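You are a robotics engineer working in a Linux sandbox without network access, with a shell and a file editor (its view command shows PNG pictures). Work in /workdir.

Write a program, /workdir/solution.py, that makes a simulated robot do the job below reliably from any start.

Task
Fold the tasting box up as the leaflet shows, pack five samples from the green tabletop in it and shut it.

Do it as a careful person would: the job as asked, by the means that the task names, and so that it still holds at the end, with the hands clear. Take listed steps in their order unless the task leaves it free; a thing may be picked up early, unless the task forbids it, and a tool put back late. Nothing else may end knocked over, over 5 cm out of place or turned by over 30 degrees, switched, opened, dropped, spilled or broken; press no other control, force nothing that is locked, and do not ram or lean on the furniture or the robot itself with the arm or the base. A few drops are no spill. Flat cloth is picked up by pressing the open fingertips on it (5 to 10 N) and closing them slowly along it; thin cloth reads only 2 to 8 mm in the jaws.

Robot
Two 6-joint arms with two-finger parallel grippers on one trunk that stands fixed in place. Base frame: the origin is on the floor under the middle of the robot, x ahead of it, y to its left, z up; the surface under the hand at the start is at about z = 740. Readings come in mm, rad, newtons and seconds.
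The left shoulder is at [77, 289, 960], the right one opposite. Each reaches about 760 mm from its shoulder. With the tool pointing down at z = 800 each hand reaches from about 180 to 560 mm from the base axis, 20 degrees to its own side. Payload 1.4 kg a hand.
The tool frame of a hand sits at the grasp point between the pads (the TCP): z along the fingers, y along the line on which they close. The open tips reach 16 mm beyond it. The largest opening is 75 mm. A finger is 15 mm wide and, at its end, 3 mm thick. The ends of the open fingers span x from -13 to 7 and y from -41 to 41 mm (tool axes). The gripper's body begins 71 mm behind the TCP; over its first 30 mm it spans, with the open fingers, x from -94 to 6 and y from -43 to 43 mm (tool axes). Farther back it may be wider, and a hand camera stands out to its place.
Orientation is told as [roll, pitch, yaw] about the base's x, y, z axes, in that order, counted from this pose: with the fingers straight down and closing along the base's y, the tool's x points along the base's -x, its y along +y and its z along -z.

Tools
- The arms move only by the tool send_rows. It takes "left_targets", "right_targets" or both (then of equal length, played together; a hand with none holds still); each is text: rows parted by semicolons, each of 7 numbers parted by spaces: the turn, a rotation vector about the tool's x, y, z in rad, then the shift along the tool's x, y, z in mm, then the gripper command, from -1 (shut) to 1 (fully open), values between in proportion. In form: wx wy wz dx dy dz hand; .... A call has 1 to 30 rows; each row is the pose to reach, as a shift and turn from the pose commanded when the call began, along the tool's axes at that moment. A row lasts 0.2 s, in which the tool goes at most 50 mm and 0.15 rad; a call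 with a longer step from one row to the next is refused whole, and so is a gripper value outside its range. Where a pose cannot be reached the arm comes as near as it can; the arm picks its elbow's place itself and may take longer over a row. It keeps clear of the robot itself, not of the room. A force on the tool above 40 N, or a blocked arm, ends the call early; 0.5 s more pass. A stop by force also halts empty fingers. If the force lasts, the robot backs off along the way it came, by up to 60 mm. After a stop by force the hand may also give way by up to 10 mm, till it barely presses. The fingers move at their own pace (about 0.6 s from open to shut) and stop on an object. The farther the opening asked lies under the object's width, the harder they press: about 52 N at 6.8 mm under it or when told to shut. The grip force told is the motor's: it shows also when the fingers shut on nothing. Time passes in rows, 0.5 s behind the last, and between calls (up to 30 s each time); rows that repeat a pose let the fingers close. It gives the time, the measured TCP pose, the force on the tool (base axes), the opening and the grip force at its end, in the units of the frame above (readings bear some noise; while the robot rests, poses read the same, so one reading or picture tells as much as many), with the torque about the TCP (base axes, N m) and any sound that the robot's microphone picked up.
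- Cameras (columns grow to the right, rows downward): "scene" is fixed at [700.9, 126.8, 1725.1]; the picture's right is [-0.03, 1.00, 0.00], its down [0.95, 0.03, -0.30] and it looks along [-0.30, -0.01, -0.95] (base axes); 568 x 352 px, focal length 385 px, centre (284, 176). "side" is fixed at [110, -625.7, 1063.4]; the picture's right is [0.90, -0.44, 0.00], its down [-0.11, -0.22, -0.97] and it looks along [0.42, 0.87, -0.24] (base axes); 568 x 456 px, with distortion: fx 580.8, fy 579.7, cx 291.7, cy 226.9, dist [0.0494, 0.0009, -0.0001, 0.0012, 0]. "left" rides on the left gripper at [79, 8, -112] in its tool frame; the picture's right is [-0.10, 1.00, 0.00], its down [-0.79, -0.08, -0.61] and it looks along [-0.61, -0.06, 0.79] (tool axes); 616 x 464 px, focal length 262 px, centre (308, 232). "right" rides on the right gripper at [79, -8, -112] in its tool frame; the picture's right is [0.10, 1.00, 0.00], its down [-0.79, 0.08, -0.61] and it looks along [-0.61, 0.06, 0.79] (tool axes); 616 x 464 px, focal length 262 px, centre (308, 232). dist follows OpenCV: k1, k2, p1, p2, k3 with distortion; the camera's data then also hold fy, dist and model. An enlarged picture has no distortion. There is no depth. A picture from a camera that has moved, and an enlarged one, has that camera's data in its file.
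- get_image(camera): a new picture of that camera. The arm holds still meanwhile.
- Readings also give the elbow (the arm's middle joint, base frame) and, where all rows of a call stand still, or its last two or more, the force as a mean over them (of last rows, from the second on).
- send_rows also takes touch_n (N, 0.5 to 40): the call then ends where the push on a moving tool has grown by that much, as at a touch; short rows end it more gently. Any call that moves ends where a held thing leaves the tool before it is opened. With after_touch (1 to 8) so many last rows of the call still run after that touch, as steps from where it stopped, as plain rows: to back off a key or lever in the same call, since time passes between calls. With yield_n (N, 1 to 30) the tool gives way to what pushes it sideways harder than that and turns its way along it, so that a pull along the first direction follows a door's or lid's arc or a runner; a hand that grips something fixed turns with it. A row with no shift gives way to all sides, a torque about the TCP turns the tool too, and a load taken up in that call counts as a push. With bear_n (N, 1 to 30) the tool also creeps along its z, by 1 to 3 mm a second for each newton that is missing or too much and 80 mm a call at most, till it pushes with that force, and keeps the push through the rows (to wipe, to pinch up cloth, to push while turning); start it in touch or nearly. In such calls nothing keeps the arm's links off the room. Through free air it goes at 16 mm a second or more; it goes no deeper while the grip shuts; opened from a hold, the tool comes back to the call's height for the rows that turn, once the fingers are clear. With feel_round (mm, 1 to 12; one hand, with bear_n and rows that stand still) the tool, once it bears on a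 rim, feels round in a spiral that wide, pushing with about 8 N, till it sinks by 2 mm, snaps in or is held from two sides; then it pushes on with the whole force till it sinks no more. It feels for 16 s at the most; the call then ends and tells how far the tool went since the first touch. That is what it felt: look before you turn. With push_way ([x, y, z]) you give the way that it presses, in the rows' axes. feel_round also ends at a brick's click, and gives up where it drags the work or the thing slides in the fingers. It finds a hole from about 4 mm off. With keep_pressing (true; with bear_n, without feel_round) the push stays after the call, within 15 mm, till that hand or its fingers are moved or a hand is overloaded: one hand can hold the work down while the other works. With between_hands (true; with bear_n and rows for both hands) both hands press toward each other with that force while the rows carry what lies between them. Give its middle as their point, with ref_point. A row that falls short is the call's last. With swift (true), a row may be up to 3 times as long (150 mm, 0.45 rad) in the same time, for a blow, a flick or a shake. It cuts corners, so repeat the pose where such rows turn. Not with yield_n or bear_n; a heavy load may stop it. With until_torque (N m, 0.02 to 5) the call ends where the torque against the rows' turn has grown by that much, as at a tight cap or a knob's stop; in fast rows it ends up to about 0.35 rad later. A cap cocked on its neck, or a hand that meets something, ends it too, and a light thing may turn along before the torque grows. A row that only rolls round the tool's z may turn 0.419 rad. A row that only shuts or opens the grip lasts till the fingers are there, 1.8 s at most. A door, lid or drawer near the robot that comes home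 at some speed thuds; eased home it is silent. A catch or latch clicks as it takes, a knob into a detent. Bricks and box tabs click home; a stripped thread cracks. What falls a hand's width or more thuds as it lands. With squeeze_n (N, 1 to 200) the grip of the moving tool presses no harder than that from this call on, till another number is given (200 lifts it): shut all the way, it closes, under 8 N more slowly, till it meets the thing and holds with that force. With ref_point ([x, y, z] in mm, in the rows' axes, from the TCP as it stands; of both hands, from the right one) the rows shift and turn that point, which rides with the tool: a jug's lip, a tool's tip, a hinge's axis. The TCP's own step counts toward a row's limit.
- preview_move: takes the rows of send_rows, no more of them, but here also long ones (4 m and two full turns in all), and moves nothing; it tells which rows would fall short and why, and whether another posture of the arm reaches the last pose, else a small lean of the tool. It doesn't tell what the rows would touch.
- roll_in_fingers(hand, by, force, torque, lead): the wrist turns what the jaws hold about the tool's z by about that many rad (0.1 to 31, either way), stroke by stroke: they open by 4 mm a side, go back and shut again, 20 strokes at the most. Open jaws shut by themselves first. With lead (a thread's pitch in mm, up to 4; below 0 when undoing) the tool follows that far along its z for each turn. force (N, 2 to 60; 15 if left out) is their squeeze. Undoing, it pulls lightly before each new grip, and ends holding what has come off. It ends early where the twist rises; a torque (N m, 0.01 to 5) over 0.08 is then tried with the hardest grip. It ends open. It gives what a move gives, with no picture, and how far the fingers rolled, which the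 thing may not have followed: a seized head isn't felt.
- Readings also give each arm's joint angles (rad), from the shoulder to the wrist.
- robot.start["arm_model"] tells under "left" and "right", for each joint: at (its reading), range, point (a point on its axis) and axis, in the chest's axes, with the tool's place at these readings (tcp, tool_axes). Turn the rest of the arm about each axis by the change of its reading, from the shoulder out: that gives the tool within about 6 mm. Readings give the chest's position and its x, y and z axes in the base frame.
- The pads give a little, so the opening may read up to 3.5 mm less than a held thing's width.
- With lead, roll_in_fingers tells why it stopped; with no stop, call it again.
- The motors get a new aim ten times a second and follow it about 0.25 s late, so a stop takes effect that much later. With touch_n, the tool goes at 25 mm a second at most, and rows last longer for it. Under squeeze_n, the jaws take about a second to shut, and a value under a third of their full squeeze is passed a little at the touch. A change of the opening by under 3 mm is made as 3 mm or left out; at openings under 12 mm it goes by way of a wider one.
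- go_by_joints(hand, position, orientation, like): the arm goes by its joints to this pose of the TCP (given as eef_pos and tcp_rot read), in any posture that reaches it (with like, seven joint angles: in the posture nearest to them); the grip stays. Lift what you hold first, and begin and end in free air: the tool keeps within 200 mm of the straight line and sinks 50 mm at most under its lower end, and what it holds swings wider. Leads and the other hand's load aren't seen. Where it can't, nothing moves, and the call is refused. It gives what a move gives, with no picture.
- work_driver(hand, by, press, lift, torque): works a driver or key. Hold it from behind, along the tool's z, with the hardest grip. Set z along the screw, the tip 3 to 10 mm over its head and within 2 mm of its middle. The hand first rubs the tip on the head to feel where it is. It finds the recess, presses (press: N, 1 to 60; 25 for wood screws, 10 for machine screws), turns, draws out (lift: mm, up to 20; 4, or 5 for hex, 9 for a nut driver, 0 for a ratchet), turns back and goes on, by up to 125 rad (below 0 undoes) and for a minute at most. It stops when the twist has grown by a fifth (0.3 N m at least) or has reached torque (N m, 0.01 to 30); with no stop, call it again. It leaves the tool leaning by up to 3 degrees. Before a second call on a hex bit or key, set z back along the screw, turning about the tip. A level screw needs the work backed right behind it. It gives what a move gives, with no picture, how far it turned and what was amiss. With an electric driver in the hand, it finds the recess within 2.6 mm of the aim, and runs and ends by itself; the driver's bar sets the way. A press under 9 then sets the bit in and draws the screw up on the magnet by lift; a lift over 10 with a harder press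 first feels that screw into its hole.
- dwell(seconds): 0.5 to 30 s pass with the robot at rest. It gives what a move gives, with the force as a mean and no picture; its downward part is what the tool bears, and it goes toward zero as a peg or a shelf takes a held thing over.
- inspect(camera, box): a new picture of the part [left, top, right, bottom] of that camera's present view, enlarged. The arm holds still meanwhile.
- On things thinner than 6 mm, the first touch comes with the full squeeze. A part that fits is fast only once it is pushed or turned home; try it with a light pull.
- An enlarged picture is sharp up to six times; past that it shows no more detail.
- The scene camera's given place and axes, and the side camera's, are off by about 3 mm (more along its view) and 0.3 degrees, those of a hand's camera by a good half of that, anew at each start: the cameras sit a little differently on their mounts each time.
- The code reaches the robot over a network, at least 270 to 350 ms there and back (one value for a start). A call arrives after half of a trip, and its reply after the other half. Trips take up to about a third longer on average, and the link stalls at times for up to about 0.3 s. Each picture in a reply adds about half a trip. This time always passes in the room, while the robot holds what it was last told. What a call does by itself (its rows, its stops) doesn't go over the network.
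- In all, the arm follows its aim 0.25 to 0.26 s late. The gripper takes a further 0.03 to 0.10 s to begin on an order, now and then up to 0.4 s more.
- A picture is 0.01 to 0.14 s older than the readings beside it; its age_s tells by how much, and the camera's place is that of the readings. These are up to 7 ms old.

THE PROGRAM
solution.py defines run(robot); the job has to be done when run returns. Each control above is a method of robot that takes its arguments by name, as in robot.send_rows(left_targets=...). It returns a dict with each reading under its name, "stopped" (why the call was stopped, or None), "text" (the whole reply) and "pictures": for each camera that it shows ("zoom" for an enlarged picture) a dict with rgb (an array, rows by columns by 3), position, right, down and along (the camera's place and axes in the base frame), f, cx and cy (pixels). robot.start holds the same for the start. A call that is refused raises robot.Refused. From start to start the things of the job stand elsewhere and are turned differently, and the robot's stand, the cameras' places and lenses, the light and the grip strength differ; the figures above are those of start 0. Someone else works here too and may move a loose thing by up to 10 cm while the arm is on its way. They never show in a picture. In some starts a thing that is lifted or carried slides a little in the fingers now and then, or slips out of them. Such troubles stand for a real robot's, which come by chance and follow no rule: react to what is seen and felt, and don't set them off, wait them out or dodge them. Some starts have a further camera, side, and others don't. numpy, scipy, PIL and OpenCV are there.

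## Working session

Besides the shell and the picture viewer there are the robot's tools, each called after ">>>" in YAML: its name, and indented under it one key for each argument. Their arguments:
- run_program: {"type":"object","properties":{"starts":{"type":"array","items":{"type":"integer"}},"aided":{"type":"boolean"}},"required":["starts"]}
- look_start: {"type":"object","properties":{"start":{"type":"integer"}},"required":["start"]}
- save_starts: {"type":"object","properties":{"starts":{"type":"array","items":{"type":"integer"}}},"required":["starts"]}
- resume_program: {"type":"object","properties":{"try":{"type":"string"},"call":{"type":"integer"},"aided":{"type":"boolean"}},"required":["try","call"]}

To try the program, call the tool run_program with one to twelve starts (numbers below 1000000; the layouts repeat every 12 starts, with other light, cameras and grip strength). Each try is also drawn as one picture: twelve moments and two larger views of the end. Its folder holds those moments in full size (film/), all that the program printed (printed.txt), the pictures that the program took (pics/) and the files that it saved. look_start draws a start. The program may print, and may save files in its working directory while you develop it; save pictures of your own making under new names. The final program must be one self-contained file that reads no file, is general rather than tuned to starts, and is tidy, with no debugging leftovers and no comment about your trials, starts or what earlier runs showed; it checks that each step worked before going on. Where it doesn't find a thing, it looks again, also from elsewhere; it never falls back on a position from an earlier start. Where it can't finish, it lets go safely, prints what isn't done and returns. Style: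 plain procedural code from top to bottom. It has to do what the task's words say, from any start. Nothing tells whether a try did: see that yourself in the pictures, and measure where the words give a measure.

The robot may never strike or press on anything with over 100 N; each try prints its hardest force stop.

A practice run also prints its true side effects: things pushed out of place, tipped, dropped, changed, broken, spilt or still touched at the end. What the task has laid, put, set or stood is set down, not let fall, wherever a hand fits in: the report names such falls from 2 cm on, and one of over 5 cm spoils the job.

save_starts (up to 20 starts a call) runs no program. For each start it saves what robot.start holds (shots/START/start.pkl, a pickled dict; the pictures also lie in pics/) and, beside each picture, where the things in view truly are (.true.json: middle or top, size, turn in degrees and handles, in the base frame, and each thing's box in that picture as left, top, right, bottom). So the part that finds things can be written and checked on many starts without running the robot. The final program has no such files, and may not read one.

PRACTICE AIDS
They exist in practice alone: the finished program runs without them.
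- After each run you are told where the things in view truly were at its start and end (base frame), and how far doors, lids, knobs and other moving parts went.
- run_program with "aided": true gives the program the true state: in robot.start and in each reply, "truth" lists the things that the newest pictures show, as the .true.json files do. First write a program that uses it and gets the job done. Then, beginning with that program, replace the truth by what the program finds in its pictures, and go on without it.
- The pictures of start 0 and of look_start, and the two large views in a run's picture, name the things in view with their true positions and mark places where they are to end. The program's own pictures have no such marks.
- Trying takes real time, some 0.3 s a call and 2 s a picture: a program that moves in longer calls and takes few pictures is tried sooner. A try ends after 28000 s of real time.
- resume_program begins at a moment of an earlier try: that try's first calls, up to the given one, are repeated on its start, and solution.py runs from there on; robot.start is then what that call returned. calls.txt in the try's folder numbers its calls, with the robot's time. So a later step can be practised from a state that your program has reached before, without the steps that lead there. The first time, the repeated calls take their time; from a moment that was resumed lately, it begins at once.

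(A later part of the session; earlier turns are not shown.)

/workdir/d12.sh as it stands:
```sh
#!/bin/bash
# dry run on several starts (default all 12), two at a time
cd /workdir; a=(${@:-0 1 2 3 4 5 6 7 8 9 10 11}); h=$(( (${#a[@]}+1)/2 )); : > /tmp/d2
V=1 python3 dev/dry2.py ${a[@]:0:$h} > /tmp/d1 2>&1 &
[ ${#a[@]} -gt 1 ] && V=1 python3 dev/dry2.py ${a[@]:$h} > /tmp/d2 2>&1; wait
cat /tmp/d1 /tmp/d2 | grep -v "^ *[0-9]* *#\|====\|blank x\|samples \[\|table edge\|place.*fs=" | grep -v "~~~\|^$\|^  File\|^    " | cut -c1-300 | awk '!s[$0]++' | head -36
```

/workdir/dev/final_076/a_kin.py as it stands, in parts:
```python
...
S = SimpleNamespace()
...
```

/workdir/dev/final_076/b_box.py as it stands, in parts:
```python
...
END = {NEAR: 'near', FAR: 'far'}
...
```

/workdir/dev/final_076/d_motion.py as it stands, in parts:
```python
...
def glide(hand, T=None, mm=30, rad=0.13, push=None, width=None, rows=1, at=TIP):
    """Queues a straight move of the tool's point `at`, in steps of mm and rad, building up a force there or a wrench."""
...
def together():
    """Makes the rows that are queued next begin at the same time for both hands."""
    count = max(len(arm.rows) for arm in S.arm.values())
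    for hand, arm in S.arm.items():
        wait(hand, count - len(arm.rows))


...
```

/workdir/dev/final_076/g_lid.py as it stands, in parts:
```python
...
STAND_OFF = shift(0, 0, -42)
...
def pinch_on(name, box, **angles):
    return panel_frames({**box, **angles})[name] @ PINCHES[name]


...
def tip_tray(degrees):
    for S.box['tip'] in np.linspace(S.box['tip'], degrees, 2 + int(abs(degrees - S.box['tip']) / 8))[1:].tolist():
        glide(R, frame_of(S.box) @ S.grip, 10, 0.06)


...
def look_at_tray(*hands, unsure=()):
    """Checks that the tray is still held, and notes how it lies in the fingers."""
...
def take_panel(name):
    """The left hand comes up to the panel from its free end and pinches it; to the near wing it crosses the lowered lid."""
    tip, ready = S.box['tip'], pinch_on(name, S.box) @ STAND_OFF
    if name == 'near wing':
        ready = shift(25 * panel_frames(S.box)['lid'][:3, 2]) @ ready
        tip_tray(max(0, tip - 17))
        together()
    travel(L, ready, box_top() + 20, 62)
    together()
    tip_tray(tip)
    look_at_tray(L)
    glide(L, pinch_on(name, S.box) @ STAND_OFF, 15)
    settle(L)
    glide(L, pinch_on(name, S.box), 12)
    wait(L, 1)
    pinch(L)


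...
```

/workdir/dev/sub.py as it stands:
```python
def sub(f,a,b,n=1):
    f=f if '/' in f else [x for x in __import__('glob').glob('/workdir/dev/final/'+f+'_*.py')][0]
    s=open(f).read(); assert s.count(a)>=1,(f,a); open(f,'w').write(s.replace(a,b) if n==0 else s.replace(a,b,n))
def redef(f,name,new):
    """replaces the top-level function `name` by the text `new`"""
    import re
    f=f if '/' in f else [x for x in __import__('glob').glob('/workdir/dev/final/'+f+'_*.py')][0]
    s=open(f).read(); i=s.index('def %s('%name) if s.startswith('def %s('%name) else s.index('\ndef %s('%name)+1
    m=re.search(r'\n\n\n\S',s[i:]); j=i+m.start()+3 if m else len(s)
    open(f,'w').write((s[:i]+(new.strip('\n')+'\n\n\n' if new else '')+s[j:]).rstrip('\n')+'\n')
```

```bash
cd /workdir; cat dev/final/e_look.py; cat dev/final/b_box.py
```

```text
# ---------------------------------------------------------------- looking

def limb(a, b, radius):
    ball = np.vstack([np.eye(3), -np.eye(3), block(*[(-0.58, 0.58)] * 3)]) * radius
    return np.vstack([a + ball, b + ball])


def robot_parts(hand, own_camera=False):
    """The convex parts of this hand and arm where they are now."""
    parts = [apply(here(hand), part) for part in hand_parts(opening(hand))]
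    if own_camera:
        return parts[:-1]
    joints = chain(hand, joints_now(hand)[0])[1]
    return parts + [limb(a, b, 48) for a, b in zip(joints[1:4], joints[2:5])]


def take(camera, around=None):
    """A view from that camera without the robot in it, enlarged around these points if any are given."""
    come_to_rest()
    if around is None:
        S.reply = {**S.reply, **S.robot.get_image(camera=camera)}
        picture = S.reply['pictures'][camera]
    else:
        size, pixels = np.array(S.lens[camera].size), project(S.lens[camera], around)
        half = size / 2 * np.clip((np.ptp(pixels, axis=0) / size).max(), 1 / 5, 1)
        middle = np.clip((pixels.min(0) + pixels.max(0)) / 2, half, size - half)
        part = [int(x) for x in (*(middle - half), *(middle + half))]
        S.reply = {**S.reply, **S.robot.inspect(camera=camera, box=part)}
        picture = S.reply['pictures']['zoom']
    view = make_view(picture, S.lens[camera].cast)
    view.camera = hand_camera(camera, *joints_now(camera)) if camera in SIGN else S.lens[camera].camera
    blank_out(view, [part for hand in SIGN for part in robot_parts(hand, hand == camera)], 7)
    return view


def note_lenses(pictures):
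    S.lens = {}
    for camera in ('scene', L, R):
        picture = pictures[camera]
        S.lens[camera] = SimpleNamespace(cast=colour_cast(picture['rgb']), camera=camera_pose(picture), f=picture['f'],
                                         centre=np.array([picture['cx'], picture['cy']]), size=picture['rgb'].shape[1::-1])


def hand_camera(hand, q, drag=0, errors=None):
    e = S.arm[hand].errors if errors is None else errors
    return true_tool(hand, q, drag, e) @ S.arm[hand].mount @ from_vector(np.r_[e[24:27] / 1000, e[27:30]])


def surroundings(shape, thing, margin):
    points = placed(shape, thing, shape.rim[::4])
    return np.vstack([points + offset for offset in margin * np.array([X, Y, -X, -Y])])


def borne_out(views, shape, thing, least, against=0.22):
    good, bad = agreement(views, shape, thing)
    return good >= least and bad < against * good


def find_blank():
    """The flat blank's place, as the scene camera shows it. Its size there puts the camera's height right."""
    for out in (0, 70, -40):
        for hand in SIGN:
            park(hand, out=out)
        S.overview = take('scene')
        for degrees in (45, 180):
            box = search([S.overview], BOX, dict(dict.fromkeys(CREASES, 0.0), x=430, y=90, yaw=0, tip=0), 260, degrees)
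            box = refine([S.overview], BOX, box, dict(x=20, y=20, z=15, yaw=6), (8, 5, 3, 3))[0]
            if borne_out([S.overview], BOX, box, 120):
                view = take('scene', surroundings(BOX, box, 25))
                box = refine([view], BOX, box, dict(x=8, y=8, z=15, yaw=2), (8, 4, 3))[0]
                S.overview.camera = S.lens['scene'].camera = shift(0, 0, -box.pop('z')) @ view.camera
                return box
    raise Stuck('the blank was not found')


def fit_box(views, box, unsure):
    """The box as it fits these views best, near this guess; the creases in `unsure` may have any angle."""
    free = [name for name in CREASES + ['tip'] if (box[name] > 1 or name in S.doubt) and name not in S.locked]
    spread = dict(dict.fromkeys(free, 4), x=12, y=12, yaw=5)
    box = refine(views, BOX, box, spread, (16, 10, 6))[0]
    for name in unsure:
        angles = scan(views, box, name)
        box.update(angles)
        spread.update(dict.fromkeys(angles, 8))
    return refine(views, BOX, box, spread, (8, 5, 3))[0]


def look(*hands, unsure=()):
    """Finds the box anew, by the scene camera and these hands' cameras. Tells how far it has moved."""
    views = [take(hand) for hand in hands]
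    for attempt in range(3):
        if attempt == 2:
            let_go()
            for hand in SIGN:
                park(hand)
            views = []
        views.append(take('scene', surroundings(BOX, S.box, 130 if attempt else 30)))
        for mm, degrees in ((0, 0), (130, 40), (260, 90))[:attempt + 1]:
            box = fit_box(views, search(views, BOX, S.box, mm, degrees) if mm else S.box, unsure)
            if borne_out(views, BOX, box, 60) or borne_out(views[-1:], BOX, box, 120, 0.06):
                moved, S.box = distance(box, S.box), box
                if hands and attempt == 2:
                    raise Halted('the hands had to be taken out of the view')
                return moved
    raise Stuck('the box was lost from sight')


# ---------------------------------------------------------------- the table and what lies on it

MAP = np.stack(np.meshgrid(np.arange(150, 850, 2.0), np.arange(-520, 560, 2.0), indexing='ij'), -1)


def from_above(view, image, z):
    """An image of the view as a map of the plane at this height over the table."""
    pixels = project(view, np.dstack([MAP, np.full(MAP.shape[:2], TABLE + z)])).astype(np.float32)
    return cv2.remap(image.astype(np.float32), pixels[..., 0], pixels[..., 1], cv2.INTER_LINEAR)


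def large_parts(mask, width, area):
    labels = ndimage.label(ndimage.binary_opening(mask, np.ones((3, 3)), width // 4))[0]
    return (np.bincount(labels.ravel())[labels] * 4 > area) & (labels > 0)


def survey(view):
    """Notes the tabletop's outline, and the large things on it that are to be kept clear of."""
    green = large_parts(from_above(view, view.green, 0) > 0.5, 8, 6000)
    corners = cv2.boxPoints(cv2.minAreaRect(MAP[green].astype(np.float32)))
    cut = [a + (b - a) * 85 / np.linalg.norm(b - a) for k in (1, -1) for a, b in zip(corners, np.roll(corners, k, 0))]
    S.table = cv2.convexHull(np.vstack([MAP[green], cut]).astype(np.float32))
    cells = np.argwhere(green)[:, ::-1]
    hull = cv2.convexHull(np.vstack([cells, cells + (0, 75)]).astype(np.int32))
    inside = cv2.fillConvexPoly(np.zeros(green.shape, np.uint8), hull, 1) > 0
    other = view.clear * (1 - view.green) * (ndimage.binary_dilation(silhouette(view, BOX, S.box, 1), iterations=3) == 0)
    S.covered = large_parts(inside & (from_above(view, other, 0) > 0.5), 44, 9000)
    S.fixtures = MAP[S.covered & ~ndimage.binary_erosion(S.covered)]
    ground = from_above(view, view.green + silhouette(view, BOX, S.box, 1), 6) > 0.5
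    S.open_table = ndimage.binary_erosion(ndimage.binary_closing(ground, np.ones((3, 3)), 10), iterations=2) & inside


def within_table(point):
    """How far inside the tabletop's outline this point lies."""
    return cv2.pointPolygonTest(S.table, (float(point[0]), float(point[1])), True)


def over_table(u, v, box=None):
    return within_table(apply(frame_of(box or S.box), (u, v, 0)))


def spot_samples(view):
    """The samples that this view shows on the green tabletop."""
    ground = from_above(view, view.green, 14)
    other = from_above(view, view.clear, 14) - ground
    a, b = np.meshgrid(*[np.arange(-60, 61, 2.0)] * 2, indexing='ij')
    yaws, scores = np.arange(-90, 90, 10), []
    for yaw in np.radians(yaws):
        u, v = np.abs(a * np.cos(yaw) + b * np.sin(yaw)), np.abs(b * np.cos(yaw) - a * np.sin(yaw))
        core, ring = (u < 10) & (v < 30), (u < 26) & (v < 58) & ((u > 19) | (v > 50))
        inside, around = (cv2.filter2D(image, -1, part / part.sum(), borderType=cv2.BORDER_CONSTANT)
                          for image, part in ((other, core), (ground, ring)))
        scores.append((inside + around) * (inside > 0.55) * (around > 0.76))
    best, found = np.max(scores, 0) * ~ndimage.binary_dilation(S.covered, iterations=5), []
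    while best.max() > 0:
        i, j = np.unravel_index(best.argmax(), best.shape)
        bodies = [dict(x=MAP[i, j, 0], y=MAP[i, j, 1], yaw=yaws[np.argmax(scores, 0)[i, j]] + turn) for turn in (0, 180)]
        fits = [refine([view], SAMPLE, {**body, **dict(zip('xy', apply(frame_of(body), (0, -toward_cap, 0))))},
                       dict(x=10, y=10, yaw=10), (6, 4, 3))[0] for body in bodies for toward_cap in (2, 10)]
        sample = max(fits, key=lambda fit: np.subtract(*agreement([view], SAMPLE, fit)))
        local = apply(inv(frame_of(sample)), np.dstack([MAP, 0 * best]))
        best[(np.abs(local[..., 0]) < 22) & (np.abs(local[..., 1]) < 60)] = best[i, j] = 0
        if within_table(MAP[i, j]) > 0 and borne_out([view], SAMPLE, sample, 10):
            found.append(sample)
    return found


def without_box(view):
    """The view with the box taken for tabletop."""
    box = ndimage.distance_transform_edt(silhouette(view, BOX, S.box, 1) == 0) < 6
    green = view.green + box * view.card
    return SimpleNamespace(**{**vars(view), 'green': green, 'clear': np.where(box, green, view.clear)})


def find_samples(count):
    """Looks for that many samples on the tabletop: by the scene camera and, if one is missing, by the right hand's too."""
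    S.samples, views = [], []
    for spot in (None, (330, -200), (430, -120), (400, -330), (360, -40)):
        if spot:
            travel(R, tool((*spot, 230), 0, (-30, 0), frame=shift(0, 0, TABLE)), 230)
        for view in [take('scene', block((200, 760), (-380, 80), [TABLE]))] + ([take(R)] if spot else []):
            views.append(without_box(view))
            for sample in spot_samples(views[-1]):
                if all(distance(sample, other) > 23 for other in S.samples):
                    S.samples.append(sample)
        if len(S.samples) >= count:
            break
    if spot:
        park(R)
    return views


def room_around(box, height=60):
    """The least distance from the box's parts under this height to the samples and the other things on the table."""
    points = placed(BOX, box, BOX.rim[::5])
    things = np.vstack([S.fixtures] + [placed(SAMPLE, sample, SAMPLE.rim)[:, :2] for sample in S.samples] + [(0, 0)])
    return cKDTree(things).query(points[points[:, 2] < TABLE + height, :2])[0].min()


# ---------------------------------------------------------------- calibration

def sighting_poses(hand, count):
    """Poses of unlike postures from which this hand's camera sees much of the flat blank's outline."""
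    random, lens = np.random.default_rng(0), S.lens[hand]
    outline = placed(BOX, S.box, outline_points(S.overview, BOX, S.box)[0])
    poses, joints = [], []
    while len(poses) < 12 * count:
        x, y, z, yaw, lean_x, lean_y = random.uniform((220, -100, 75, -130, -45, -45), (560, 380, 200, 130, 45, 45))
        T = tool((x, y, z), yaw, (lean_x, lean_y), frame=shift(0, 0, TABLE))
        hull = apply(T, CORNERS)
        if hull[:, 0].max() > S.box['x'] + 150 or hull[:, 2].min() < TABLE + 55 or room_behind(T) < 35:
            continue
        q, margin = solve_joints(hand, T)
        pixels = project(SimpleNamespace(camera=T @ S.arm[hand].mount, f=lens.f, centre=lens.centre), outline)
        seen = ((pixels > 20) & (pixels < np.array(lens.size) * (0.97, 0.52))).all(1)
        if margin > 0.12 and seen.mean() > 0.35 and np.hypot(x - 280, y + 480 * SIGN[hand]) > 330:
            poses.append(T)
            joints.append(q)
    apart = np.linalg.norm((np.array(joints)[:, None] - joints) * (2, 1.5, 1.5, 1, 1.5, 0.7), axis=2)
    chosen = [int(np.argmin(apart.sum(1)))]
    while len(chosen) < count:
        chosen.append(int(apart[chosen].min(0).argmax()))
    for k in range(1, count):
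        chosen[k:] = sorted(chosen[k:], key=lambda i: apart[chosen[k - 1], i])
    return [poses[i] for i in chosen]


def fit_errors(hand, sightings):
    """The arm's errors that best explain where its camera was found to be; also each sighting's misfit."""
    def misfits(scaled):
        errors, rows = USUAL_ERRORS + scaled * ERROR_SPREAD, []
        for q, drag, camera, weight in sightings:
            T = inv(frame_of(S.box)) @ hand_camera(hand, q, drag, errors) @ inv(camera) @ frame_of(S.box)
            rows.append(weight @ np.r_[T[:3, 3], np.degrees(turn_vector(T))])
        return np.array(rows)

    fit = least_squares(lambda x: np.r_[np.arcsinh(misfits(x).ravel() / 2) * 2, x],
                        (S.arm[hand].errors - USUAL_ERRORS) / ERROR_SPREAD, max_nfev=6)
    return USUAL_ERRORS + fit.x * ERROR_SPREAD, np.linalg.norm(misfits(fit.x), axis=1)


def calibrate(hand):
    """Learns the arm's errors from looks at the flat blank. Tells whether they fit together."""
    arm, sightings, misfit = S.arm[hand], [], None
    for T in sighting_poses(hand, 14):
        try:
            travel(hand, T, 75)
            wait(hand, 1)
            view = take(hand)
        except Halted:
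            continue
        q, drag = joints_now(hand)
        box = search([view], BOX, S.box, 40, 9) if len(sightings) < 4 else S.box
        box, spread = refine([view], BOX, box, dict(x=25, y=25, z=20, tilt=4, roll=4, yaw=5), (24, 16, 10, 6, 4, 3))
        if borne_out([view], BOX, box, 60):
            axes = np.eye(6)
            axes[:3, :3] = frame_of(S.box)[:3, :3].T
            spread = axes @ spread @ axes.T + np.diag([0.4, 0.4, 0.4, 0.1, 0.1, 0.1]) ** 2
            sightings.append((q, drag, frame_of(S.box) @ inv(frame_of(box)) @ view.camera,
                              np.linalg.cholesky(np.linalg.inv(spread)).T))
            arm.errors, misfit = fit_errors(hand, sightings)
            arm.aim = true_tool(hand, arm.joints)
    park(hand, 120)
    return len(sightings) >= 8 and np.median(misfit) < 4
# ---------------------------------------------------------------- the box and the samples

CARD = 3.0
NEAR, FAR = -1, 1
END = {NEAR: 'near', FAR: 'far'}
SIDE_U, SIDE_HEIGHT, EAR_V, WALL_V, LID_V, FLAP_V = 96.5, 51.0, 73.3, 76.5, 127.7, 270.2


def mirrored(points):
    return points + [(-u, v) for u, v in points[::-1]]


def make_panels():
    """name: (parent, a point of the crease, the crease's axis, outline), in the flat blank."""
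    panels = {
        'floor': (None, None, None, mirrored([(96.5, -76.5), (96.5, 76.5)])),
        'front': ('floor', -WALL_V * Y, -X, mirrored([(96.5, -76.5), (97.6, -82), (97.6, -127.5)])),
        'top': ('front', -127.5 * Y, -X, mirrored([(93.6, -127.5), (93.6, -134.3)])),
        'inner': ('top', -134.3 * Y, -X, mirrored([(93.5, -134.3), (90.7, -182.5), (70.5, -182.5), (68.8, -185.4),
                                                   (37.2, -185.4), (35.5, -182.5)])),
        'back': ('floor', WALL_V * Y, X, mirrored([(96.3, 76.5), (96.3, 127.7)])),
        'lid': ('back', LID_V * Y, X, mirrored([(92.2, 127.7), (92.2, 270.2)])),
        'flap': ('lid', FLAP_V * Y, X, mirrored([(86.8, 270.2), (75.3, 312.4)])),
    }
    side = np.array([(96.5, -73.3), (147.3, -73.3), (147.3, 73.3), (96.5, 73.3)])
    ear = np.array([(99.5, 73.3), (145.3, 73.3), (145.3, 112.5), (135.2, 131.8), (99.5, 131.8)])
    wing = np.array([(92.2, 134), (100.5, 135.5), (109, 141), (117.5, 151), (126, 164), (134.6, 180.7),
                     (134.6, 246.7), (92.2, 263)])
    for s, end in END.items():
        panels[end + ' side'] = ('floor', s * SIDE_U * X, -s * Y, side * (s, 1))
        panels[end + ' front ear'] = (end + ' side', -EAR_V * Y, -X, ear * (s, -1))
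        panels[end + ' back ear'] = (end + ' side', EAR_V * Y, X, ear * (s, 1))
        panels[end + ' wing'] = ('lid', s * 92.2 * X, -s * Y, wing * (s, 1))
    return panels


PANELS = make_panels()
CREASES = list(PANELS)[1:]
PLACE = ('x', 'y', 'yaw')
FRONT_SHAPES = [dict(zip(('front', 'top', 'inner'), angles)) for angles in (
    (0, 0, 0), (14, 0, 0), (27, 0, 0), (40, 0, 0), (41, 28, 0), (41, 54, 0), (52, 50, 61), (90, 74, 105))]


def frame_of(thing):
    """The frame of a box or sample: a dict of x, y, yaw, and perhaps z, tilt, roll and a tip about the front edge."""
    turn = rot(Z, np.radians(thing['yaw'])) @ rot(X, np.radians(thing.get('tilt', 0)))
    turn = turn @ rot(Y, np.radians(thing.get('roll', 0)))
    return pose(turn, (thing['x'], thing['y'], TABLE + thing.get('z', 0))) @ turn_about(-78 * Y, X, thing.get('tip', 0))


def distance(a, b):
    return np.hypot(a['x'] - b['x'], a['y'] - b['y'])


def panel_frames(box):
    """Each panel's frame; the box's dict also holds the creases' angles under the panels' names."""
    frames = {'floor': frame_of(box) @ shift(0, 0, CARD / 2)}
    for name, (parent, point, axis, _) in PANELS.items():
        if parent:
            frames[name] = frames[parent] @ turn_about(point, axis, box.get(name, 0))
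    return frames


def make_shape(plates, frames, is_thing, is_ground):
    """A thing made of plates (part, outline, lowest z, highest z), with points on their edges and inside them."""
    layers, rim, inside = [], [], []
    names = list(dict.fromkeys(plate[0] for plate in plates))
    for name, outline, low, high in plates:
        part, outline = names.index(name), np.array(outline, float)
        following = np.roll(outline, -1, 0)
        edges = [(np.r_[a, z], np.r_[b, z]) for z in (low, high) for a, b in zip(outline, following)]
        layers += [(part, np.c_[outline, [z] * len(outline)]) for z in np.linspace(low, high, 2 + int(high - low) // 2)]
        for a, b in edges:
            length = np.linalg.norm(b - a)
            count = int(length / 5)
            rim += [np.r_[part, a + (b - a) * (k + 0.5) / count, (b - a) / length] for k in range(count)]
        pitch = max(6.0, np.ptp(outline, axis=0).min() / 5)
        grid = [np.arange(a + pitch / 2, b, pitch) for a, b in zip(outline.min(0), outline.max(0))]
        inside += [(part, u, v, (low + high) / 2) for u in grid[0] for v in grid[1]
                   if cv2.pointPolygonTest(outline.astype(np.float32), (u, v), False) > 0]
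    return SimpleNamespace(names=names, frames=frames, layers=layers, rim=np.array(rim), inside=np.array(inside),
                           is_thing=is_thing, is_ground=is_ground)


BOX = make_shape([(name, panel[3], -CARD / 2, CARD / 2) for name, panel in PANELS.items()], panel_frames,
                 lambda view: view.card, lambda view: view.green + view.wood)
# A sample, and what shows of it against card: its sides mirror the card, and its cap has the card's hue.
SAMPLE, FACE = (make_shape([('body', mirrored([(11.5, -19), (11.5, 41)]), low, 21), ('body', mirrored([(6, end), (6, -19)]), 6, 16)],
                           lambda sample: {'body': frame_of(sample)}, lambda view: view.clear - view.green,
                           lambda view: view.green) for low, end in ((1, -42), (18, -27)))


def placed(shape, thing, rows):
    """Points of the shape, given as rows of (part, u, v, z), in the base frame."""
    frames = shape.frames(thing)
    T = np.array([frames[name] for name in shape.names])[rows[:, 0].astype(int)]
    return np.einsum('nij,nj->ni', T[:, :3, :3], rows[:, 1:4]) + T[:, :3, 3]
```

```bash
cd /workdir; cat dev/final/d_motion.py; cat dev/final/i_run.py; grep -n "tip" dev/final/c_vision.py
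```

```text
# ---------------------------------------------------------------- moving
# Rows are queued for each arm and then played together. Each command lies beyond the pose that is wanted
# by what the joints' friction and the wanted push will take up in the soft joints.

STIFFNESS = np.array([80, 80, 80, 10, 10, 10.0])
FRICTION = np.array([5, 7.3, 7.2, 9, 9.3, 10.8]) / 1000
FRICTION_PER_LOAD, SAG_PER_LOAD = 0.11, np.array([0, 0, 0.05, 0.02, 0, 0])
CORNERS = np.vstack(hand_parts(75))


class Halted(Stuck):
    """A move that ended early or cannot be made."""


def begin(robot):
    S.robot, S.reply, S.arm, S.heard, S.locked, S.grip, S.picked = robot, robot.start, {}, '', {}, None, None
    for hand in SIGN:
        command = read_pose(robot.start, hand)
        S.arm[hand] = SimpleNamespace(command=command, lost=False, errors=USUAL_ERRORS, width=75.0,
                                      mount=inv(command) @ camera_pose(robot.start['pictures'][hand]))
        forget_rows(hand)


def forget_rows(hand):
    arm = S.arm[hand]
    arm.aim, arm.joints, arm.rows = here(hand), joints_now(hand)[0], []
    arm.push, arm.slip, arm.trim = np.zeros(6), np.zeros(6), np.zeros(3)


def joints_now(hand):
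    """The joint readings, and the way each motor pulls (-1 to 1)."""
    q = solve_joints(hand, read_pose(S.reply, hand))[0]
    return q, np.tanh((solve_joints(hand, S.arm[hand].command)[0] - q) / 0.005)


def here(hand):
    return true_tool(hand, *joints_now(hand))


def opening(hand):
    return S.reply[hand + '_gripper_width']


def holds_card(hand):
    return 0.8 < opening(hand) < 12


def room_behind(T):
    """How far a hand in this pose stays ahead of the robot's trunk."""
    x, _, z = apply(T, CORNERS).T
    return (x - np.interp(z, (820, 875, 910), (174, 166, 129))).min()


def reachable(hand, T, margin=0.03):
    q, spare = joints_for(hand, T)
    return spare > margin and room_behind(chain(hand, q)[0]) > 100 * margin


def wrench(T, force, point):
    """A force at a point (both in the base frame) as force and torque at the TCP of pose T."""
    return np.r_[force, np.cross(point - T[:3, 3], force)]


def glide(hand, T=None, mm=30, rad=0.13, push=None, width=None, rows=1, at=TIP):
    """Queues a straight move of the tool's point `at`, in steps of mm and rad, building up a force there or a wrench."""
    arm = S.arm[hand]
    T = arm.aim if T is None else T
    push = np.zeros(6) if push is None else wrench(T, push, apply(T, at)) if len(push) == 3 else push
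    arm.width = arm.width if width is None else width
    count = max(rows, steps(arm.aim, T, mm, rad))
    for part in np.arange(1, count + 1) / count:
        q, margin = joints_for(hand, shift(arm.trim) @ blend(arm.aim, T, part, at))
        if margin < -0.02:
            raise Halted(f'the {hand} hand cannot reach there')
        arm.slip, arm.joints = np.clip(arm.slip + (q - arm.joints) / 0.004, -1, 1), q
        torques, weight = jacobian(hand, q).T @ (arm.push + (push - arm.push) * part) / 1000, weight_torques(hand, q)
        friction = FRICTION + FRICTION_PER_LOAD * np.abs(weight - torques) / STIFFNESS - arm.errors[12:18] / 1000
        command = chain(hand, q + friction * arm.slip + (torques - SAG_PER_LOAD * weight) / STIFFNESS)[0]
        last, command = last_row(hand), shift(max(0, -room_behind(command)), 0, 0) @ command
        pieces = steps(last, command, 48, 0.145)
        arm.rows += [(blend(last, command, (k + 1) / pieces), arm.width) for k in range(pieces)]
    arm.aim, arm.push = T, push


def last_row(hand):
    arm = S.arm[hand]
    return arm.rows[-1][0] if arm.rows else arm.command


def wait(hand, count, width=None):
    arm = S.arm[hand]
    arm.width = arm.width if width is None else width
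    arm.rows += [(last_row(hand), arm.width)] * count


def together():
    """Makes the rows that are queued next begin at the same time for both hands."""
    count = max(len(arm.rows) for arm in S.arm.values())
    for hand, arm in S.arm.items():
        wait(hand, count - len(arm.rows))


def play(squeeze=None):
    """Sends all queued rows."""
    while any(arm.rows for arm in S.arm.values()):
        arms = {hand: arm for hand, arm in S.arm.items() if arm.rows}
        count, call = min(30, max(len(arm.rows) for arm in arms.values())), {}
        for hand, arm in arms.items():
            rows, arm.rows = (arm.rows + arm.rows[-1:] * count)[:count], arm.rows[count:]
            moves = [(inv(arm.command) @ T, np.clip(width / 37.5 - 1, -1, 1)) for T, width in rows]
            call[hand + '_targets'] = ';'.join(' '.join(f'{x:.5f}' for x in (*turn_vector(T), *T[:3, 3], grip))
                                               for T, grip in moves)
            arm.command = rows[-1][0]
        S.reply = S.robot.send_rows(**call, **({'squeeze_n': squeeze} if squeeze else {}))
        S.heard += str(S.reply.get('heard', ''))
        if S.reply['stopped'] or any('out of reach' in key for key in S.reply):
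            for hand in S.arm if S.reply['stopped'] else arms:
                S.arm[hand].command, S.arm[hand].lost = read_pose(S.reply, hand), True
                forget_rows(hand)
            raise Halted(S.reply['stopped'] or 'a pose was out of reach')


def dwell(seconds):
    play()
    S.reply = S.robot.dwell(seconds=seconds)


def settle(hand, mm=2.5):
    """In free air: trims the commands till the readings show the fingertips at their aim."""
    arm = S.arm[hand]
    for _ in range(4):
        wait(hand, 2)
        play()
        miss = apply(arm.aim, TIP) - apply(here(hand), TIP)
        if np.linalg.norm(miss) < mm or joints_for(hand, shift(arm.trim + miss) @ arm.aim)[1] < 0.01:
            return
        arm.trim = arm.trim + 0.7 * miss
        glide(hand)


def tip_height(T):
    return apply(T, TIP)[2] - TABLE


def rise(hand, height, mm=25):
    """Queues a move straight up, or as far up as the arm gets, till the fingertips are that high."""
    start = S.arm[hand].aim
    for up in np.arange(height - tip_height(start), 0, -10):
        if joints_for(hand, shift(S.arm[hand].trim + up * Z) @ start)[1] > 0.03:
            return glide(hand, shift(0, 0, up) @ start, mm)


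def regain(hand):
    """In free air, when the commanded pose is no longer known: commands the present aim anew."""
    arm = S.arm[hand]
    play()
    command = chain(hand, joints_for(hand, arm.aim)[0])[0]
    try:
        S.reply = S.robot.go_by_joints(hand=hand, position=command[:3, 3].tolist(),
                                       orientation=Rotation.from_matrix(command[:3, :3] @ DOWN).as_euler('xyz').tolist())
    except S.robot.Refused:
        return
    arm.command, arm.slip, arm.lost = command, np.zeros(6), False


def come_to_rest():
    """Ends the queued moves. A free hand that rests farther from its command than friction explains has lost it."""
    for hand, arm in S.arm.items():
        wait(hand, 2 * bool(arm.rows))
    play()
    for hand, arm in S.arm.items():
        off = np.abs(solve_joints(hand, arm.command)[0] - joints_now(hand)[0]).max()
        if off > 0.065 and tip_height(arm.aim) > 55 and not arm.push.any() and not holds_card(hand):
            regain(hand)


def swing(hand, T, width=None):
    """Queues a move by the joints, along which the fingertips sink no lower than on a straight line."""
    start = S.arm[hand].aim
    a, (b, margin) = joints_for(hand, start)[0], joints_for(hand, T)
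    if margin < -0.02:
        raise Halted(f'the {hand} hand cannot reach there')
    count = max(steps(start, T, 42, 0.135), int(np.abs(b - a).max() / 0.135) + 1)
    for part in np.arange(1, count + 1) / count:
        P = true_tool(hand, a + (b - a) * part)
        up = max(0, tip_height(start) * (1 - part) + tip_height(T) * part - tip_height(P))
        clear = shift(max(0, min(30, room_behind(start), room_behind(T)) - room_behind(P)), 0, up) @ P
        glide(hand, clear if joints_for(hand, clear)[1] > 0 else P, 50, 0.15, width=width)
    S.arm[hand].aim = T


def travel(hand, T, height=90, width=None):
    """Queues a move to T through free air, with the fingertips at least that high on the way."""
    rise(hand, height)
    S.arm[hand].trim = np.zeros(3)
    if S.arm[hand].lost:
        regain(hand)
    over = next((P for P in (shift(0, 0, up) @ T for up in np.arange(height - tip_height(T), 0, -10))
                 if joints_for(hand, P)[1] > 0.02), T)
    swing(hand, over, width)
    if over is not T:
        glide(hand, T)


def leaning(yaw, lean):
    """A tool that points down, turned by yaw, with its top leaning by (x, y) degrees."""
    return Rotation.from_rotvec([-lean[1], lean[0], 0], degrees=True).as_matrix() @ rot(Z, np.radians(yaw)) @ DOWN


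def tool(point, yaw=0, lean=(0, 0), at=TIP, frame=None):
    """The pose with the tool's point `at` on a point of the box's frame."""
    return (frame_of(S.box) if frame is None else frame) @ pose(leaning(yaw, lean), point) @ shift(-np.asarray(at))


def lean_to_reach(hand, pose_for, least=0):
    """The least lean toward the robot, in degrees, at which the hand reaches pose_for(lean) with some to spare."""
    return next((lean for lean in range(least, 46, 2) if reachable(hand, pose_for(lean), 0.06)), least)


def hovering(hand, T, by):
    """The pose T shifted by this vector, and leaning toward the arm's base as far as is needed to reach it."""
    tip = apply(T, TIP)
    axis = np.cross(tip - arm_base(hand), Z)

    def leant(lean):
        return shift(by) @ turn_about(tip, axis / np.linalg.norm(axis), lean) @ T

    return leant(lean_to_reach(hand, leant))


def way(*vector):
    """A vector along the box's axes, in the base frame."""
    return frame_of(S.box)[:3, :3] @ vector


def park(hand, height=190, out=0):
    s = SIGN[hand]
    travel(hand, tool((280, (480 + out) * s, 195), 40 * s, frame=shift(0, 0, TABLE)), height, 75)
# ---------------------------------------------------------------- the job

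def get_ready():
    """Finds the blank, the table and the samples, and learns how each arm's readings are off."""
    S.box, S.set, S.doubt, S.packed = find_blank(), {}, (), []
    survey(S.overview)
    for hand in SIGN:
        for _ in range(3):
            fits, before = calibrate(hand), S.box
            S.box = find_blank()
            if fits and is_near(before, 3, 1):
                break
        else:
            raise Stuck(f'the {hand} arm could not be calibrated')
    find_samples(5)


STEPS = [('finding the things', get_ready), ('raising the sides', raise_sides),
         ('turning the ears in', turn_ears_in), ('folding the front wall', fold_front),
         ('raising the back wall', raise_back_wall), ('folding the wings and the flap', fold_wings_and_flap),
         ('packing the samples', pack_samples), ('shutting the lid', shut_lid)]


def do(step):
    """Each step begins from whatever state it finds, so one that was halted is simply taken up again."""
    for _ in range(2):
        try:
            return step()
        except Halted as why:
            print(f'{why}; taking the step up again')
            let_go()
    step()


def run(robot):
    begin(robot)
    note_lenses(robot.start['pictures'])
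    for done, (_, step) in enumerate(STEPS):
        try:
            do(step)
        except (Stuck, robot.Refused) as why:
            let_go()
            print(f'Stopped ({why}). Not done: ' + ', '.join(name for name, _ in STEPS[done:]))
            return
    print(f'The box is folded and shut, but {S.lost} of the samples could not be found.' if S.lost
          else 'The box is folded, packed and shut.')
```

```bash
cd /workdir; grep -n "def let_go" -A32 dev/final/f_fold.py; grep -n "def persist" -A22 dev/final/f_fold.py; grep -c "reached END" /tmp/d1 /tmp/d2
```

```text
3:def let_go():
4-    """Drops what is queued, stops pushing, opens the jaws and draws the hands up, clear of the work and each other."""
5-    for hand, arm in S.arm.items():
6-        if arm.rows:
7-            forget_rows(hand)
8-    for hand in (R, L):
9-        for aside in (0, 0, 25, 40):
10-            arm = S.arm[hand]
11-            try:
12-                if hand == R and S.picked is not None:
13-                    put_back()
14-                if hand == R and S.grip is not None:
15-                    release_tray()
16-                elif tip_height(here(hand)) < 170 or arm.width < 10 or aside:
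17-                    glide(hand, shift(0, aside * SIGN[hand], 0) @ arm.aim, rows=2)
18-                    wait(hand, 3, min(75, opening(hand) + (22 if hand == L or S.locked else 60)))
19-                    if reachable(hand, arm.aim @ shift(0, 0, -45), 0):
20-                        glide(hand, arm.aim @ shift(0, 0, -45), 15)
21-                    rise(hand, 110)
22-                play(200)
23-                break
24-            except Halted:
25-                forget_rows(hand)
26-                S.grip = None if hand == R else S.grip
27-
28-
29-def persist(what, is_done, action, tries=4):
30-    """Repeats an action till it has worked."""
31-    for _ in range(tries):
32-        if is_done():
33-            return
34-        try:
35-            action()
29:def persist(what, is_done, action, tries=4):
30-    """Repeats an action till it has worked."""
31-    for _ in range(tries):
32-        if is_done():
33-            return
34-        try:
35-            action()
36-        except Halted as why:
37-            print(f'{what}: {why}; looking again')
38-            let_go()
39-            look(unsure=S.doubt)
40-    if not is_done():
41-        raise Stuck(what)
42-
43-
44-def pinch(hand):
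45-    wait(hand, 4, 0)
46-    play(200)
47-    if not holds_card(hand):
48-        raise Halted('the card was missed')
49-
50-
51-def side(s):
/tmp/d1:5
/tmp/d2:5
```

```bash
cd /workdir; sleep 45; grep -c "reached END" /tmp/d1 /tmp/d2; cat /tmp/d12.out | head -30
python3 - <<'E'
exec(open('dev/sub.py').read())
sub('g', """    tip_tray(tip)
    look_at_tray(L)
    glide(L, pinch_on(name, S.box) @ STAND_OFF, 15)
""", """    tip_tray(tip)
    S.box['tip'] = max(tip, 2)  # a held tray never lies quite level
    look_at_tray(L)
    if not tip:
        tip_tray(0)
        together()
    glide(L, pinch_on(name, S.box) @ STAND_OFF, 15)
""")
E
diff dev/final_076/g_lid.py dev/final/g_lid.py
```

```text
/tmp/d1:6
/tmp/d2:6
reached END rs#4 tei#82 ff#118 rbw#134 fwaf#154 ps#188 sl#244 wall 31
== start 0 time 745 calls 260 pics 11 cpu 31 {}
 649 drag way (45, array([-1. , -0.3]))
reached END rs#4 tei#87 ff#118 rbw#134 fwaf#154 ps#188 sl#236 wall 29
== start 1 time 720 calls 252 pics 10 cpu 29 {}
 108 place ns=80 x=395 y=170 yaw=0 room 27
reached END rs#4 tei#87 ff#118 rbw#134 fwaf#154 ps#188 sl#236 wall 27
== start 2 time 721 calls 252 pics 10 cpu 27 {}
reached END rs#4 tei#91 ff#127 rbw#144 fwaf#164 ps#198 sl#262 wall 34
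== start 3 time 781 calls 278 pics 11 cpu 34 {}
   5 place x=425 y=210 yaw=16 room 29
 672 drag way (165, array([-0.9, -0.4]))
reached END rs#4 tei#87 ff#118 rbw#134 fwaf#154 ps#188 sl#236 wall 30
== start 4 time 728 calls 252 pics 10 cpu 30 {}
reached END rs#4 tei#92 ff#128 rbw#145 fwaf#165 ps#199 sl#257 wall 29
== start 5 time 776 calls 273 pics 11 cpu 29 {}
   5 place x=425 y=160 yaw=20 room 126
 677 drag way (75, array([-1. , -0.1]))
reached END rs#4 tei#86 ff#117 rbw#133 fwaf#153 ps#187 sl#245 wall 32
== start 6 time 752 calls 261 pics 11 cpu 32 {}
   5 place x=395 y=210 yaw=-1 room 32
 652 drag way (75, array([-0.9, -0.3]))
reached END rs#4 tei#87 ff#118 rbw#134 fwaf#154 ps#188 sl#236 wall 28
== start 7 time 725 calls 252 pics 10 cpu 28 {('turn_ears_in', 'right leaflet'): (6, 89)}
reached END rs#4 tei#92 ff#128 rbw#144 fwaf#164 ps#198 sl#246 wall 29
== start 8 time 749 calls 262 pics 10 cpu 29 {}
   5 place x=395 y=160 yaw=-5 room 68
== start 9 time 720 calls 252 pics 10 cpu 28 {}
 106 place ns=80 x=395 y=160 yaw=0 room 81
reached END rs#4 tei#91 ff#127 rbw#144 fwaf#164 ps#198 sl#257 wall 35
103a104
>     S.box['tip'] = max(tip, 2)  # a held tray never lies quite level
104a106,108
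>     if not tip:
>         tip_tray(0)
>         together()
```

```bash
cd /workdir; python3 - <<'E'
exec(open('dev/sub.py').read())
sub('g', """        tip_tray(0)
        together()
    glide(L, pinch_on(name, S.box) @ STAND_OFF, 15)
""", """        tip_tray(0)
        look_at_tray(L)
    glide(L, pinch_on(name, S.box) @ STAND_OFF, 15)
""")
E
sed -n 92,116p dev/final/g_lid.py; ./f.sh; ./d12.sh 1 5 9 11; grep -c "reached END" /tmp/d1 /tmp/d2
```

```text
def take_panel(name):
    """The left hand comes up to the panel from its free end and pinches it; to the near wing it crosses the lowered lid."""
    tip, ready = S.box['tip'], pinch_on(name, S.box) @ STAND_OFF
    if name == 'near wing':
        ready = shift(25 * panel_frames(S.box)['lid'][:3, 2]) @ ready
        tip_tray(max(0, tip - 17))
        together()
    travel(L, ready, box_top() + 20, 62)
    together()
    tip_tray(tip)
    S.box['tip'] = max(tip, 2)  # a held tray never lies quite level
    look_at_tray(L)
    if not tip:
        tip_tray(0)
        look_at_tray(L)
    glide(L, pinch_on(name, S.box) @ STAND_OFF, 15)
    settle(L)
    glide(L, pinch_on(name, S.box), 12)
    wait(L, 1)
    pinch(L)


def leave_panel(width):
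reached END rs#4 tei#87 ff#118 rbw#134 fwaf#154 ps#190 sl#238 wall 25
== start 1 time 722 calls 254 pics 10 cpu 25 {}
 108 place ns=80 x=395 y=170 yaw=0 room 27
reached END rs#4 tei#92 ff#128 rbw#145 fwaf#165 ps#201 sl#259 wall 28
== start 5 time 778 calls 275 pics 11 cpu 28 {}
   5 place x=425 y=160 yaw=20 room 126
 679 drag way (75, array([-1. , -0.1]))
== start 9 time 722 calls 254 pics 10 cpu 25 {}
 106 place ns=80 x=395 y=160 yaw=0 room 81
reached END rs#4 tei#82 ff#118 rbw#134 fwaf#154 ps#190 sl#238 wall 24
== start 11 time 722 calls 254 pics 10 cpu 24 {('raise_sides', 'left leaflet'): (6, 6)}
/tmp/d1:2
/tmp/d2:2
```

```bash
cd /workdir; sed -n 50,330p dev/final/f_fold.py
```

```text
def side(s):
    return END[s] + ' side'


def astride(s, x, z, lean=0, width=75, box=None):
    """The left hand's jaws across side s: the inner fingertip x outside the crease, the tool leaning inward."""
    return tool((s * (SIDE_U + x), 10, z), -90, (-s * lean, 0), fingertip(-s, width), frame_of(box or S.box))


def side_spread(s):
    """How far out from its crease the side's edge stands."""
    angle = np.radians(S.box[side(s)])
    return SIDE_HEIGHT * np.cos(angle) + CARD / 2 * np.sin(angle)


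def stands_safe(box, spare=0):
    """Whether the blank's centre of gravity lies well within the tabletop."""
    return over_table(0, 65, box) > 34 + 4 * spare


def can_raise(s, box, spare=0):
    """Whether the side is in reach with its crease on the table; a flat one's edge must not lie along the table's edge.

    A stroke may push the blank away from that side, so its centre of gravity needs some table to move onto."""
    on_the_brink = box[side(s)] < 15 and -8 - spare < over_table(s * 147, 10, box) < 14 + spare
    return (stands_safe(box, spare) and over_table(-s * 35, 65, box) > 13 + 2 * spare
            and over_table(s * SIDE_U, 10, box) > spare - 4 and not on_the_brink
            and all(reachable(L, astride(s, *how, box), 0.02 + spare / 70 + 0.13 * (how[2] > 0))
                    for how in ((-17, 0, -2, 75), (-17, 66, 0, 75), (-17, 0, 27, 50), (-48, 0, 25, 24))))


def ear_grip(s, e, angle, box=None):
    """The left hand's pinch, from above, on an ear that is turned in by this angle."""
    frame = frame_of(box or S.box)
    reach, z, yaw = (30, 22, 90 * e) if s == NEAR else (44, 27, -90 * e)
    return (turn_about(apply(frame, (s * SIDE_U, e * EAR_V, 0)), Z, s * e * angle)
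            @ tool((s * SIDE_U, e * (EAR_V + reach), z), yaw, at=(0, 0, 16), frame=frame))


def rock_side(s):
    """Catches the side's edge on one pad while the other fingertip presses the floor, and rocks the hand inward."""
    depth = min(30, 68 - side_spread(s))
    width = depth + side_spread(s) + 7
    overhang = -over_table(s * (SIDE_U + width - depth), 10)
    on_table = overhang < 5
    lean = -12 if overhang > 14 and reachable(L, astride(s, -depth, 0, -14), 0.05) else -2 if on_table else -5

    def pressing(T, inner, outer):
        return sum(wrench(T, -force * Z, apply(T, fingertip(k, width))) for k, force in ((-s, inner), (s, outer * on_table)))

    glide(L, astride(s, -depth, 40, lean, width), 20, width=width)
    glide(L, astride(s, -depth, 12, lean, width), 10)
    wait(L, 2)
    glide(L, astride(s, -depth, 3, lean, width), 3)
    glide(L, push=pressing(S.arm[L].aim, 4, 3))
    wait(L, 1)
    play()
    width -= 7
    T = astride(s, -depth, 0, lean, width)
    glide(L, T, 3, push=pressing(T, 18, 5), width=0)
    wait(L, 6)
    play(14)
    x = stance(s)[0]
    most = next((lean for lean in range(37, 19, -2) if reachable(L, astride(s, x, 0, lean, 50), 0.14)), 19)
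    for lean in np.linspace(lean + 12, most, 4):
        width, slant, force = opening(L) - 2, np.radians(max(0, lean - 20) * 0.7), np.interp(lean, (20, 50), (19, 11))
        glide(L, astride(s, x, 0, lean, width), 10, 0.028, force * way(s * np.sin(slant), 0, -np.cos(slant)),
              at=fingertip(-s, width))
        play()
        if S.reply['left_grasp_force'] < 2 or opening(L) < 30:
            break
    glide(L, push=-6 * Z, at=fingertip(-s, width))
    width = min(75, opening(L) + 14)
    glide(L, astride(s, x, 3, lean, width), rows=3, width=width, at=fingertip(-s, width))
    glide(L, astride(s, x, 8), 8, width=75)


def crease_side(s, further):
    """Pulls the half-raised side over toward the fingertip that presses the floor, and holds it there to set."""
    depth, inner = min(SIDE_HEIGHT - 5, 75 - side_spread(s)), fingertip(-s, 75)
    glide(L, astride(s, 9 - depth, 65), 20, width=75)
    wait(L, 1)
    glide(L, astride(s, 9 - depth, 14), 10)
    glide(L, astride(s, -2 - depth, 11), 4)
    wait(L, 1)
    glide(L, astride(s, -2 - depth, 3), 3)
    glide(L, push=-16 * Z, at=inner, rows=2)
    wait(L, 1)
    play()
    x = stance(s)[0]
    widths = np.linspace(70, np.clip(-x / 1.33 - 6, 22, 30) - further, 11)
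    for lean, width in zip((2, 4, 7, 11, 15, 19, 22, 25, 25, 25, 25), widths):
        glide(L, astride(s, x, 1, lean, width), 10, 0.1, -16 * Z, width, 2, fingertip(-s, width))
    wait(L, 3)
    play(200)
    dwell(10)
    leave_side(s, x, 1, 25, widths[-1])


def leave_side(s, x, z, lean, width):
    """From this stance, opens the jaws and stands the hand up about the inner fingertip, which keeps the blank in place."""
    for lean, width in np.linspace((lean, width), (0, 75), 6)[1:]:
        glide(L, astride(s, x, z, lean, width), 15, push=-5 * Z, width=width, at=fingertip(-s, width))
    glide(L, astride(s, x, z + 7), rows=2)
    glide(L, astride(s, x + 6, max(z, 66)), 20)


def stance(s):
    """How the left hand stands across a side: its inner fingertip's x and z, its lean and its opening."""
    T = inv(frame_of(S.box)) @ here(L)
    u, _, z = apply(T, fingertip(-s, opening(L)))
    return s * u - SIDE_U, max(z, 1), np.degrees(np.arcsin(s * T[0, 2])), opening(L)


def raise_side(s):
    """Works on a side, with a look before each stroke, till it stands up by itself.

    The far one has to stand the steeper, since no hand holds it while the front wall is rolled over its ear."""
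    name = side(s)
    S.doubt = (name,)
    for _ in range(14):
        travel(L, astride(s, -20, 66), 66, 75)
        moved, creases = look(L, unsure=S.doubt), S.creases[s]
        S.set[name] = creases > 0 and S.box[name] > (77.5 if s == FAR and creases < 5 else 73)
        if moved > 25 or S.set[name] or not can_raise(s, S.box, -2):
            return
        try:
            if S.box[name] < 42:
                rock_side(s)
                S.box[name] += 12
            else:
                crease_side(s, min(6, 3.5 * creases - 3.5) if creases else 0)
                S.creases[s], S.box[name] = creases + 1, 80
        except Halted as why:
            print(f'raising the {name}: {why}; looking again')
            forget_rows(L)
            leave_side(s, *stance(s))


def is_up(s):
    return S.set.get(side(s), False) and S.box[side(s)] > 60


def side_grip(s, v=0, lean=0, box=None):
    return tool((s * SIDE_U, v, 15), -90, (0, lean), frame=frame_of(box or S.box))


def take_side(s, v=0, lean=0):
    """The left hand pinches a raised side from above."""
    travel(L, hovering(L, side_grip(s, v, lean), way(s * 6, 0, 55)), 70, 50)
    if look(L) > 15:
        raise Halted('the box has moved')
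    glide(L, hovering(L, side_grip(s, v, lean), way(s * 6, 0, 55)))
    glide(L, shift(way(s * 6, 0, 0)) @ side_grip(s, v, lean), 15)
    glide(L, side_grip(s, v, lean), rows=3, width=0)
    pinch(L)


def best_place(suits, handiest):
    """The place nearest to the handiest one (x, y, yaw) at which the box has room and that suits with the most to spare."""
    x, y, yaw = handiest
    offsets = sorted(block(range(-30, 80, 5), range(-40, 100, 10), (0, 6, -6) if yaw > 30 else [0]).tolist(),
                     key=lambda by: np.linalg.norm(np.multiply(by, (1, 0.5, 3))))
    places = [{**S.box, 'x': x + dx, 'y': y + dy, 'yaw': yaw + turn} for dx, dy, turn in offsets]
    rooms = [room_around(box) * stands_safe(box) for box in places]
    for least, spare in ((26, 7), (14, 4), (5, 2), (2, 0)):
        for box, room in zip(places, rooms):
            if room > least and suits(box, spare):
                return box
    raise Stuck('no room for the box on the table')


def route(goal):
    """A place on the way to the goal, by which the box keeps clearest of other things."""
    def between(a, b, part):
        return {**a, **{key: a[key] + (b[key] - a[key]) * part for key in PLACE}}

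    def room(via):
        return min(room_around(between(a, b, part)) for a, b in ((S.box, via), (via, goal)) for part in (0.2, 0.4, 0.6, 0.8))

    return max([between(S.box, goal, 0.5), {**S.box, 'y': goal['y']}, {**goal, 'y': S.box['y']},
                {**S.box, 'y': goal['y'], 'yaw': goal['yaw']}], key=lambda via: min(room(via), 20))


def slide(goal):
    """Presses the box's floor, where the table bears it, with the shut fingers and slides it to the goal without turning it."""
    def on_floor(box, z=3):
        return tool((*spot, z), -90, (-lean, lean / 2), frame=frame_of(box))

    S.doubt, via = (), route(goal)
    spot = max(((-20, 35), (0, 30), (20, 25), (40, 15), (40, -20)),
               key=lambda spot: min(32, *(over_table(*spot, box) for box in (S.box, via, goal))))
    lean = lean_to_reach(L, lambda lean: tool((*spot, 70), -90, (-lean, lean / 2)))
    travel(L, on_floor(S.box, 70), 70, 0)
    if look(L) > 15:
        return
    glide(L, on_floor(S.box, 14), 15)
    glide(L, on_floor(S.box), 4)
    glide(L, push=-8 * Z, rows=2)
    for box in (via, goal):
        ahead = on_floor(box)[:3, 3] - S.arm[L].aim[:3, 3]
        push = 5 * ahead / (np.linalg.norm(ahead) + 2) - 8 * Z
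        glide(L, push=push, rows=2)
        glide(L, on_floor(box), 10, push=push)
    wait(L, 2)
    glide(L, rows=2)
    rise(L, 70)
    S.box.update({key: goal[key] for key in PLACE})
    look(L)


def carry(goal, s):
    """Moves the box to the goal by a raised side."""
    S.doubt, via = (), route(goal)
    take_side(s)
    for box in (S.box, via, goal):
        glide(L, shift(0, 0, 4) @ side_grip(s, box=box), 15, 0.06)
    glide(L, side_grip(s, box=goal), 4)
    wait(L, 2)
    wait(L, 3, 40)
    rise(L, 75)
    S.box.update({key: goal[key] for key in PLACE})
    look(L)


def move_box(goal):
    """Carries the box by the raised side that is best in reach, or else slides it."""
    def spare(s):
        return min(joints_for(L, shift(0, 0, up) @ side_grip(s, box=box))[1] for box in (S.box, goal) for up in (0, 55))

    sides = [s for s in END if is_up(s) and spare(s) > 0.03]
    if sides:
        carry(goal, max(sides, key=spare))
    else:
        slide({**goal, 'yaw': S.box['yaw']})


def is_near(goal, mm, degrees):
    return distance(S.box, goal) < mm and abs(S.box['yaw'] - goal['yaw']) < degrees


def work_on_sides():
    down = [s for s in (FAR, NEAR) if not is_up(s)]
    ready = [s for s in down if can_raise(s, S.box)]
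    if ready:
        raise_side(max(ready, key=lambda s: S.box[side(s)] > 8))
    elif len(down) == 1:
        move_box(best_place(lambda box, spare: can_raise(down[0], box, spare), (395, 160, 0)))
    else:
        slide(best_place(lambda box, spare: can_raise(FAR, box, spare), (395, 160, S.box['yaw'])))


def raise_sides():
    S.creases = dict.fromkeys(END, 0)
    persist('raising the sides', lambda: is_up(NEAR) and is_up(FAR), work_on_sides, 20)


def is_handy(box, spare=0):
    """Whether the ears and the front wall can be folded with the box at this place."""
    return over_table(-75, -168, box) > 2 + spare / 2 and reachable(L, ear_grip(FAR, -1, 24, box), 0.03 + spare / 100)


def bring_to_work_place():
    goal = best_place(is_handy, (395, 160, 0))
    persist('moving the box', lambda: is_near(goal, 14, 5) and is_handy(S.box), lambda: move_box(goal))


def ear(s, e):
    return f"{END[s]} {'front' if e < 0 else 'back'} ear"


def press_strip(s):
    """The right hand presses the inner wall's strip, at this end, to the table."""
    point, yaw, lean = ((78, -168), 20, (3, -32)) if s == FAR else ((-75, -168), 135, (-15, -38))
    lean = next(((lean[0] - more, lean[1]) for more in range(0, 40, 3)
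                 if reachable(R, tool((*point, 40), yaw, (lean[0] - more, lean[1])))), lean)
    travel(R, tool((*point, 40), yaw, lean), 70, 0)
    glide(R, tool((*point, 14), yaw, lean), 15)
    settle(R)
    glide(R, tool((*point, 3), yaw, lean), 5)
```

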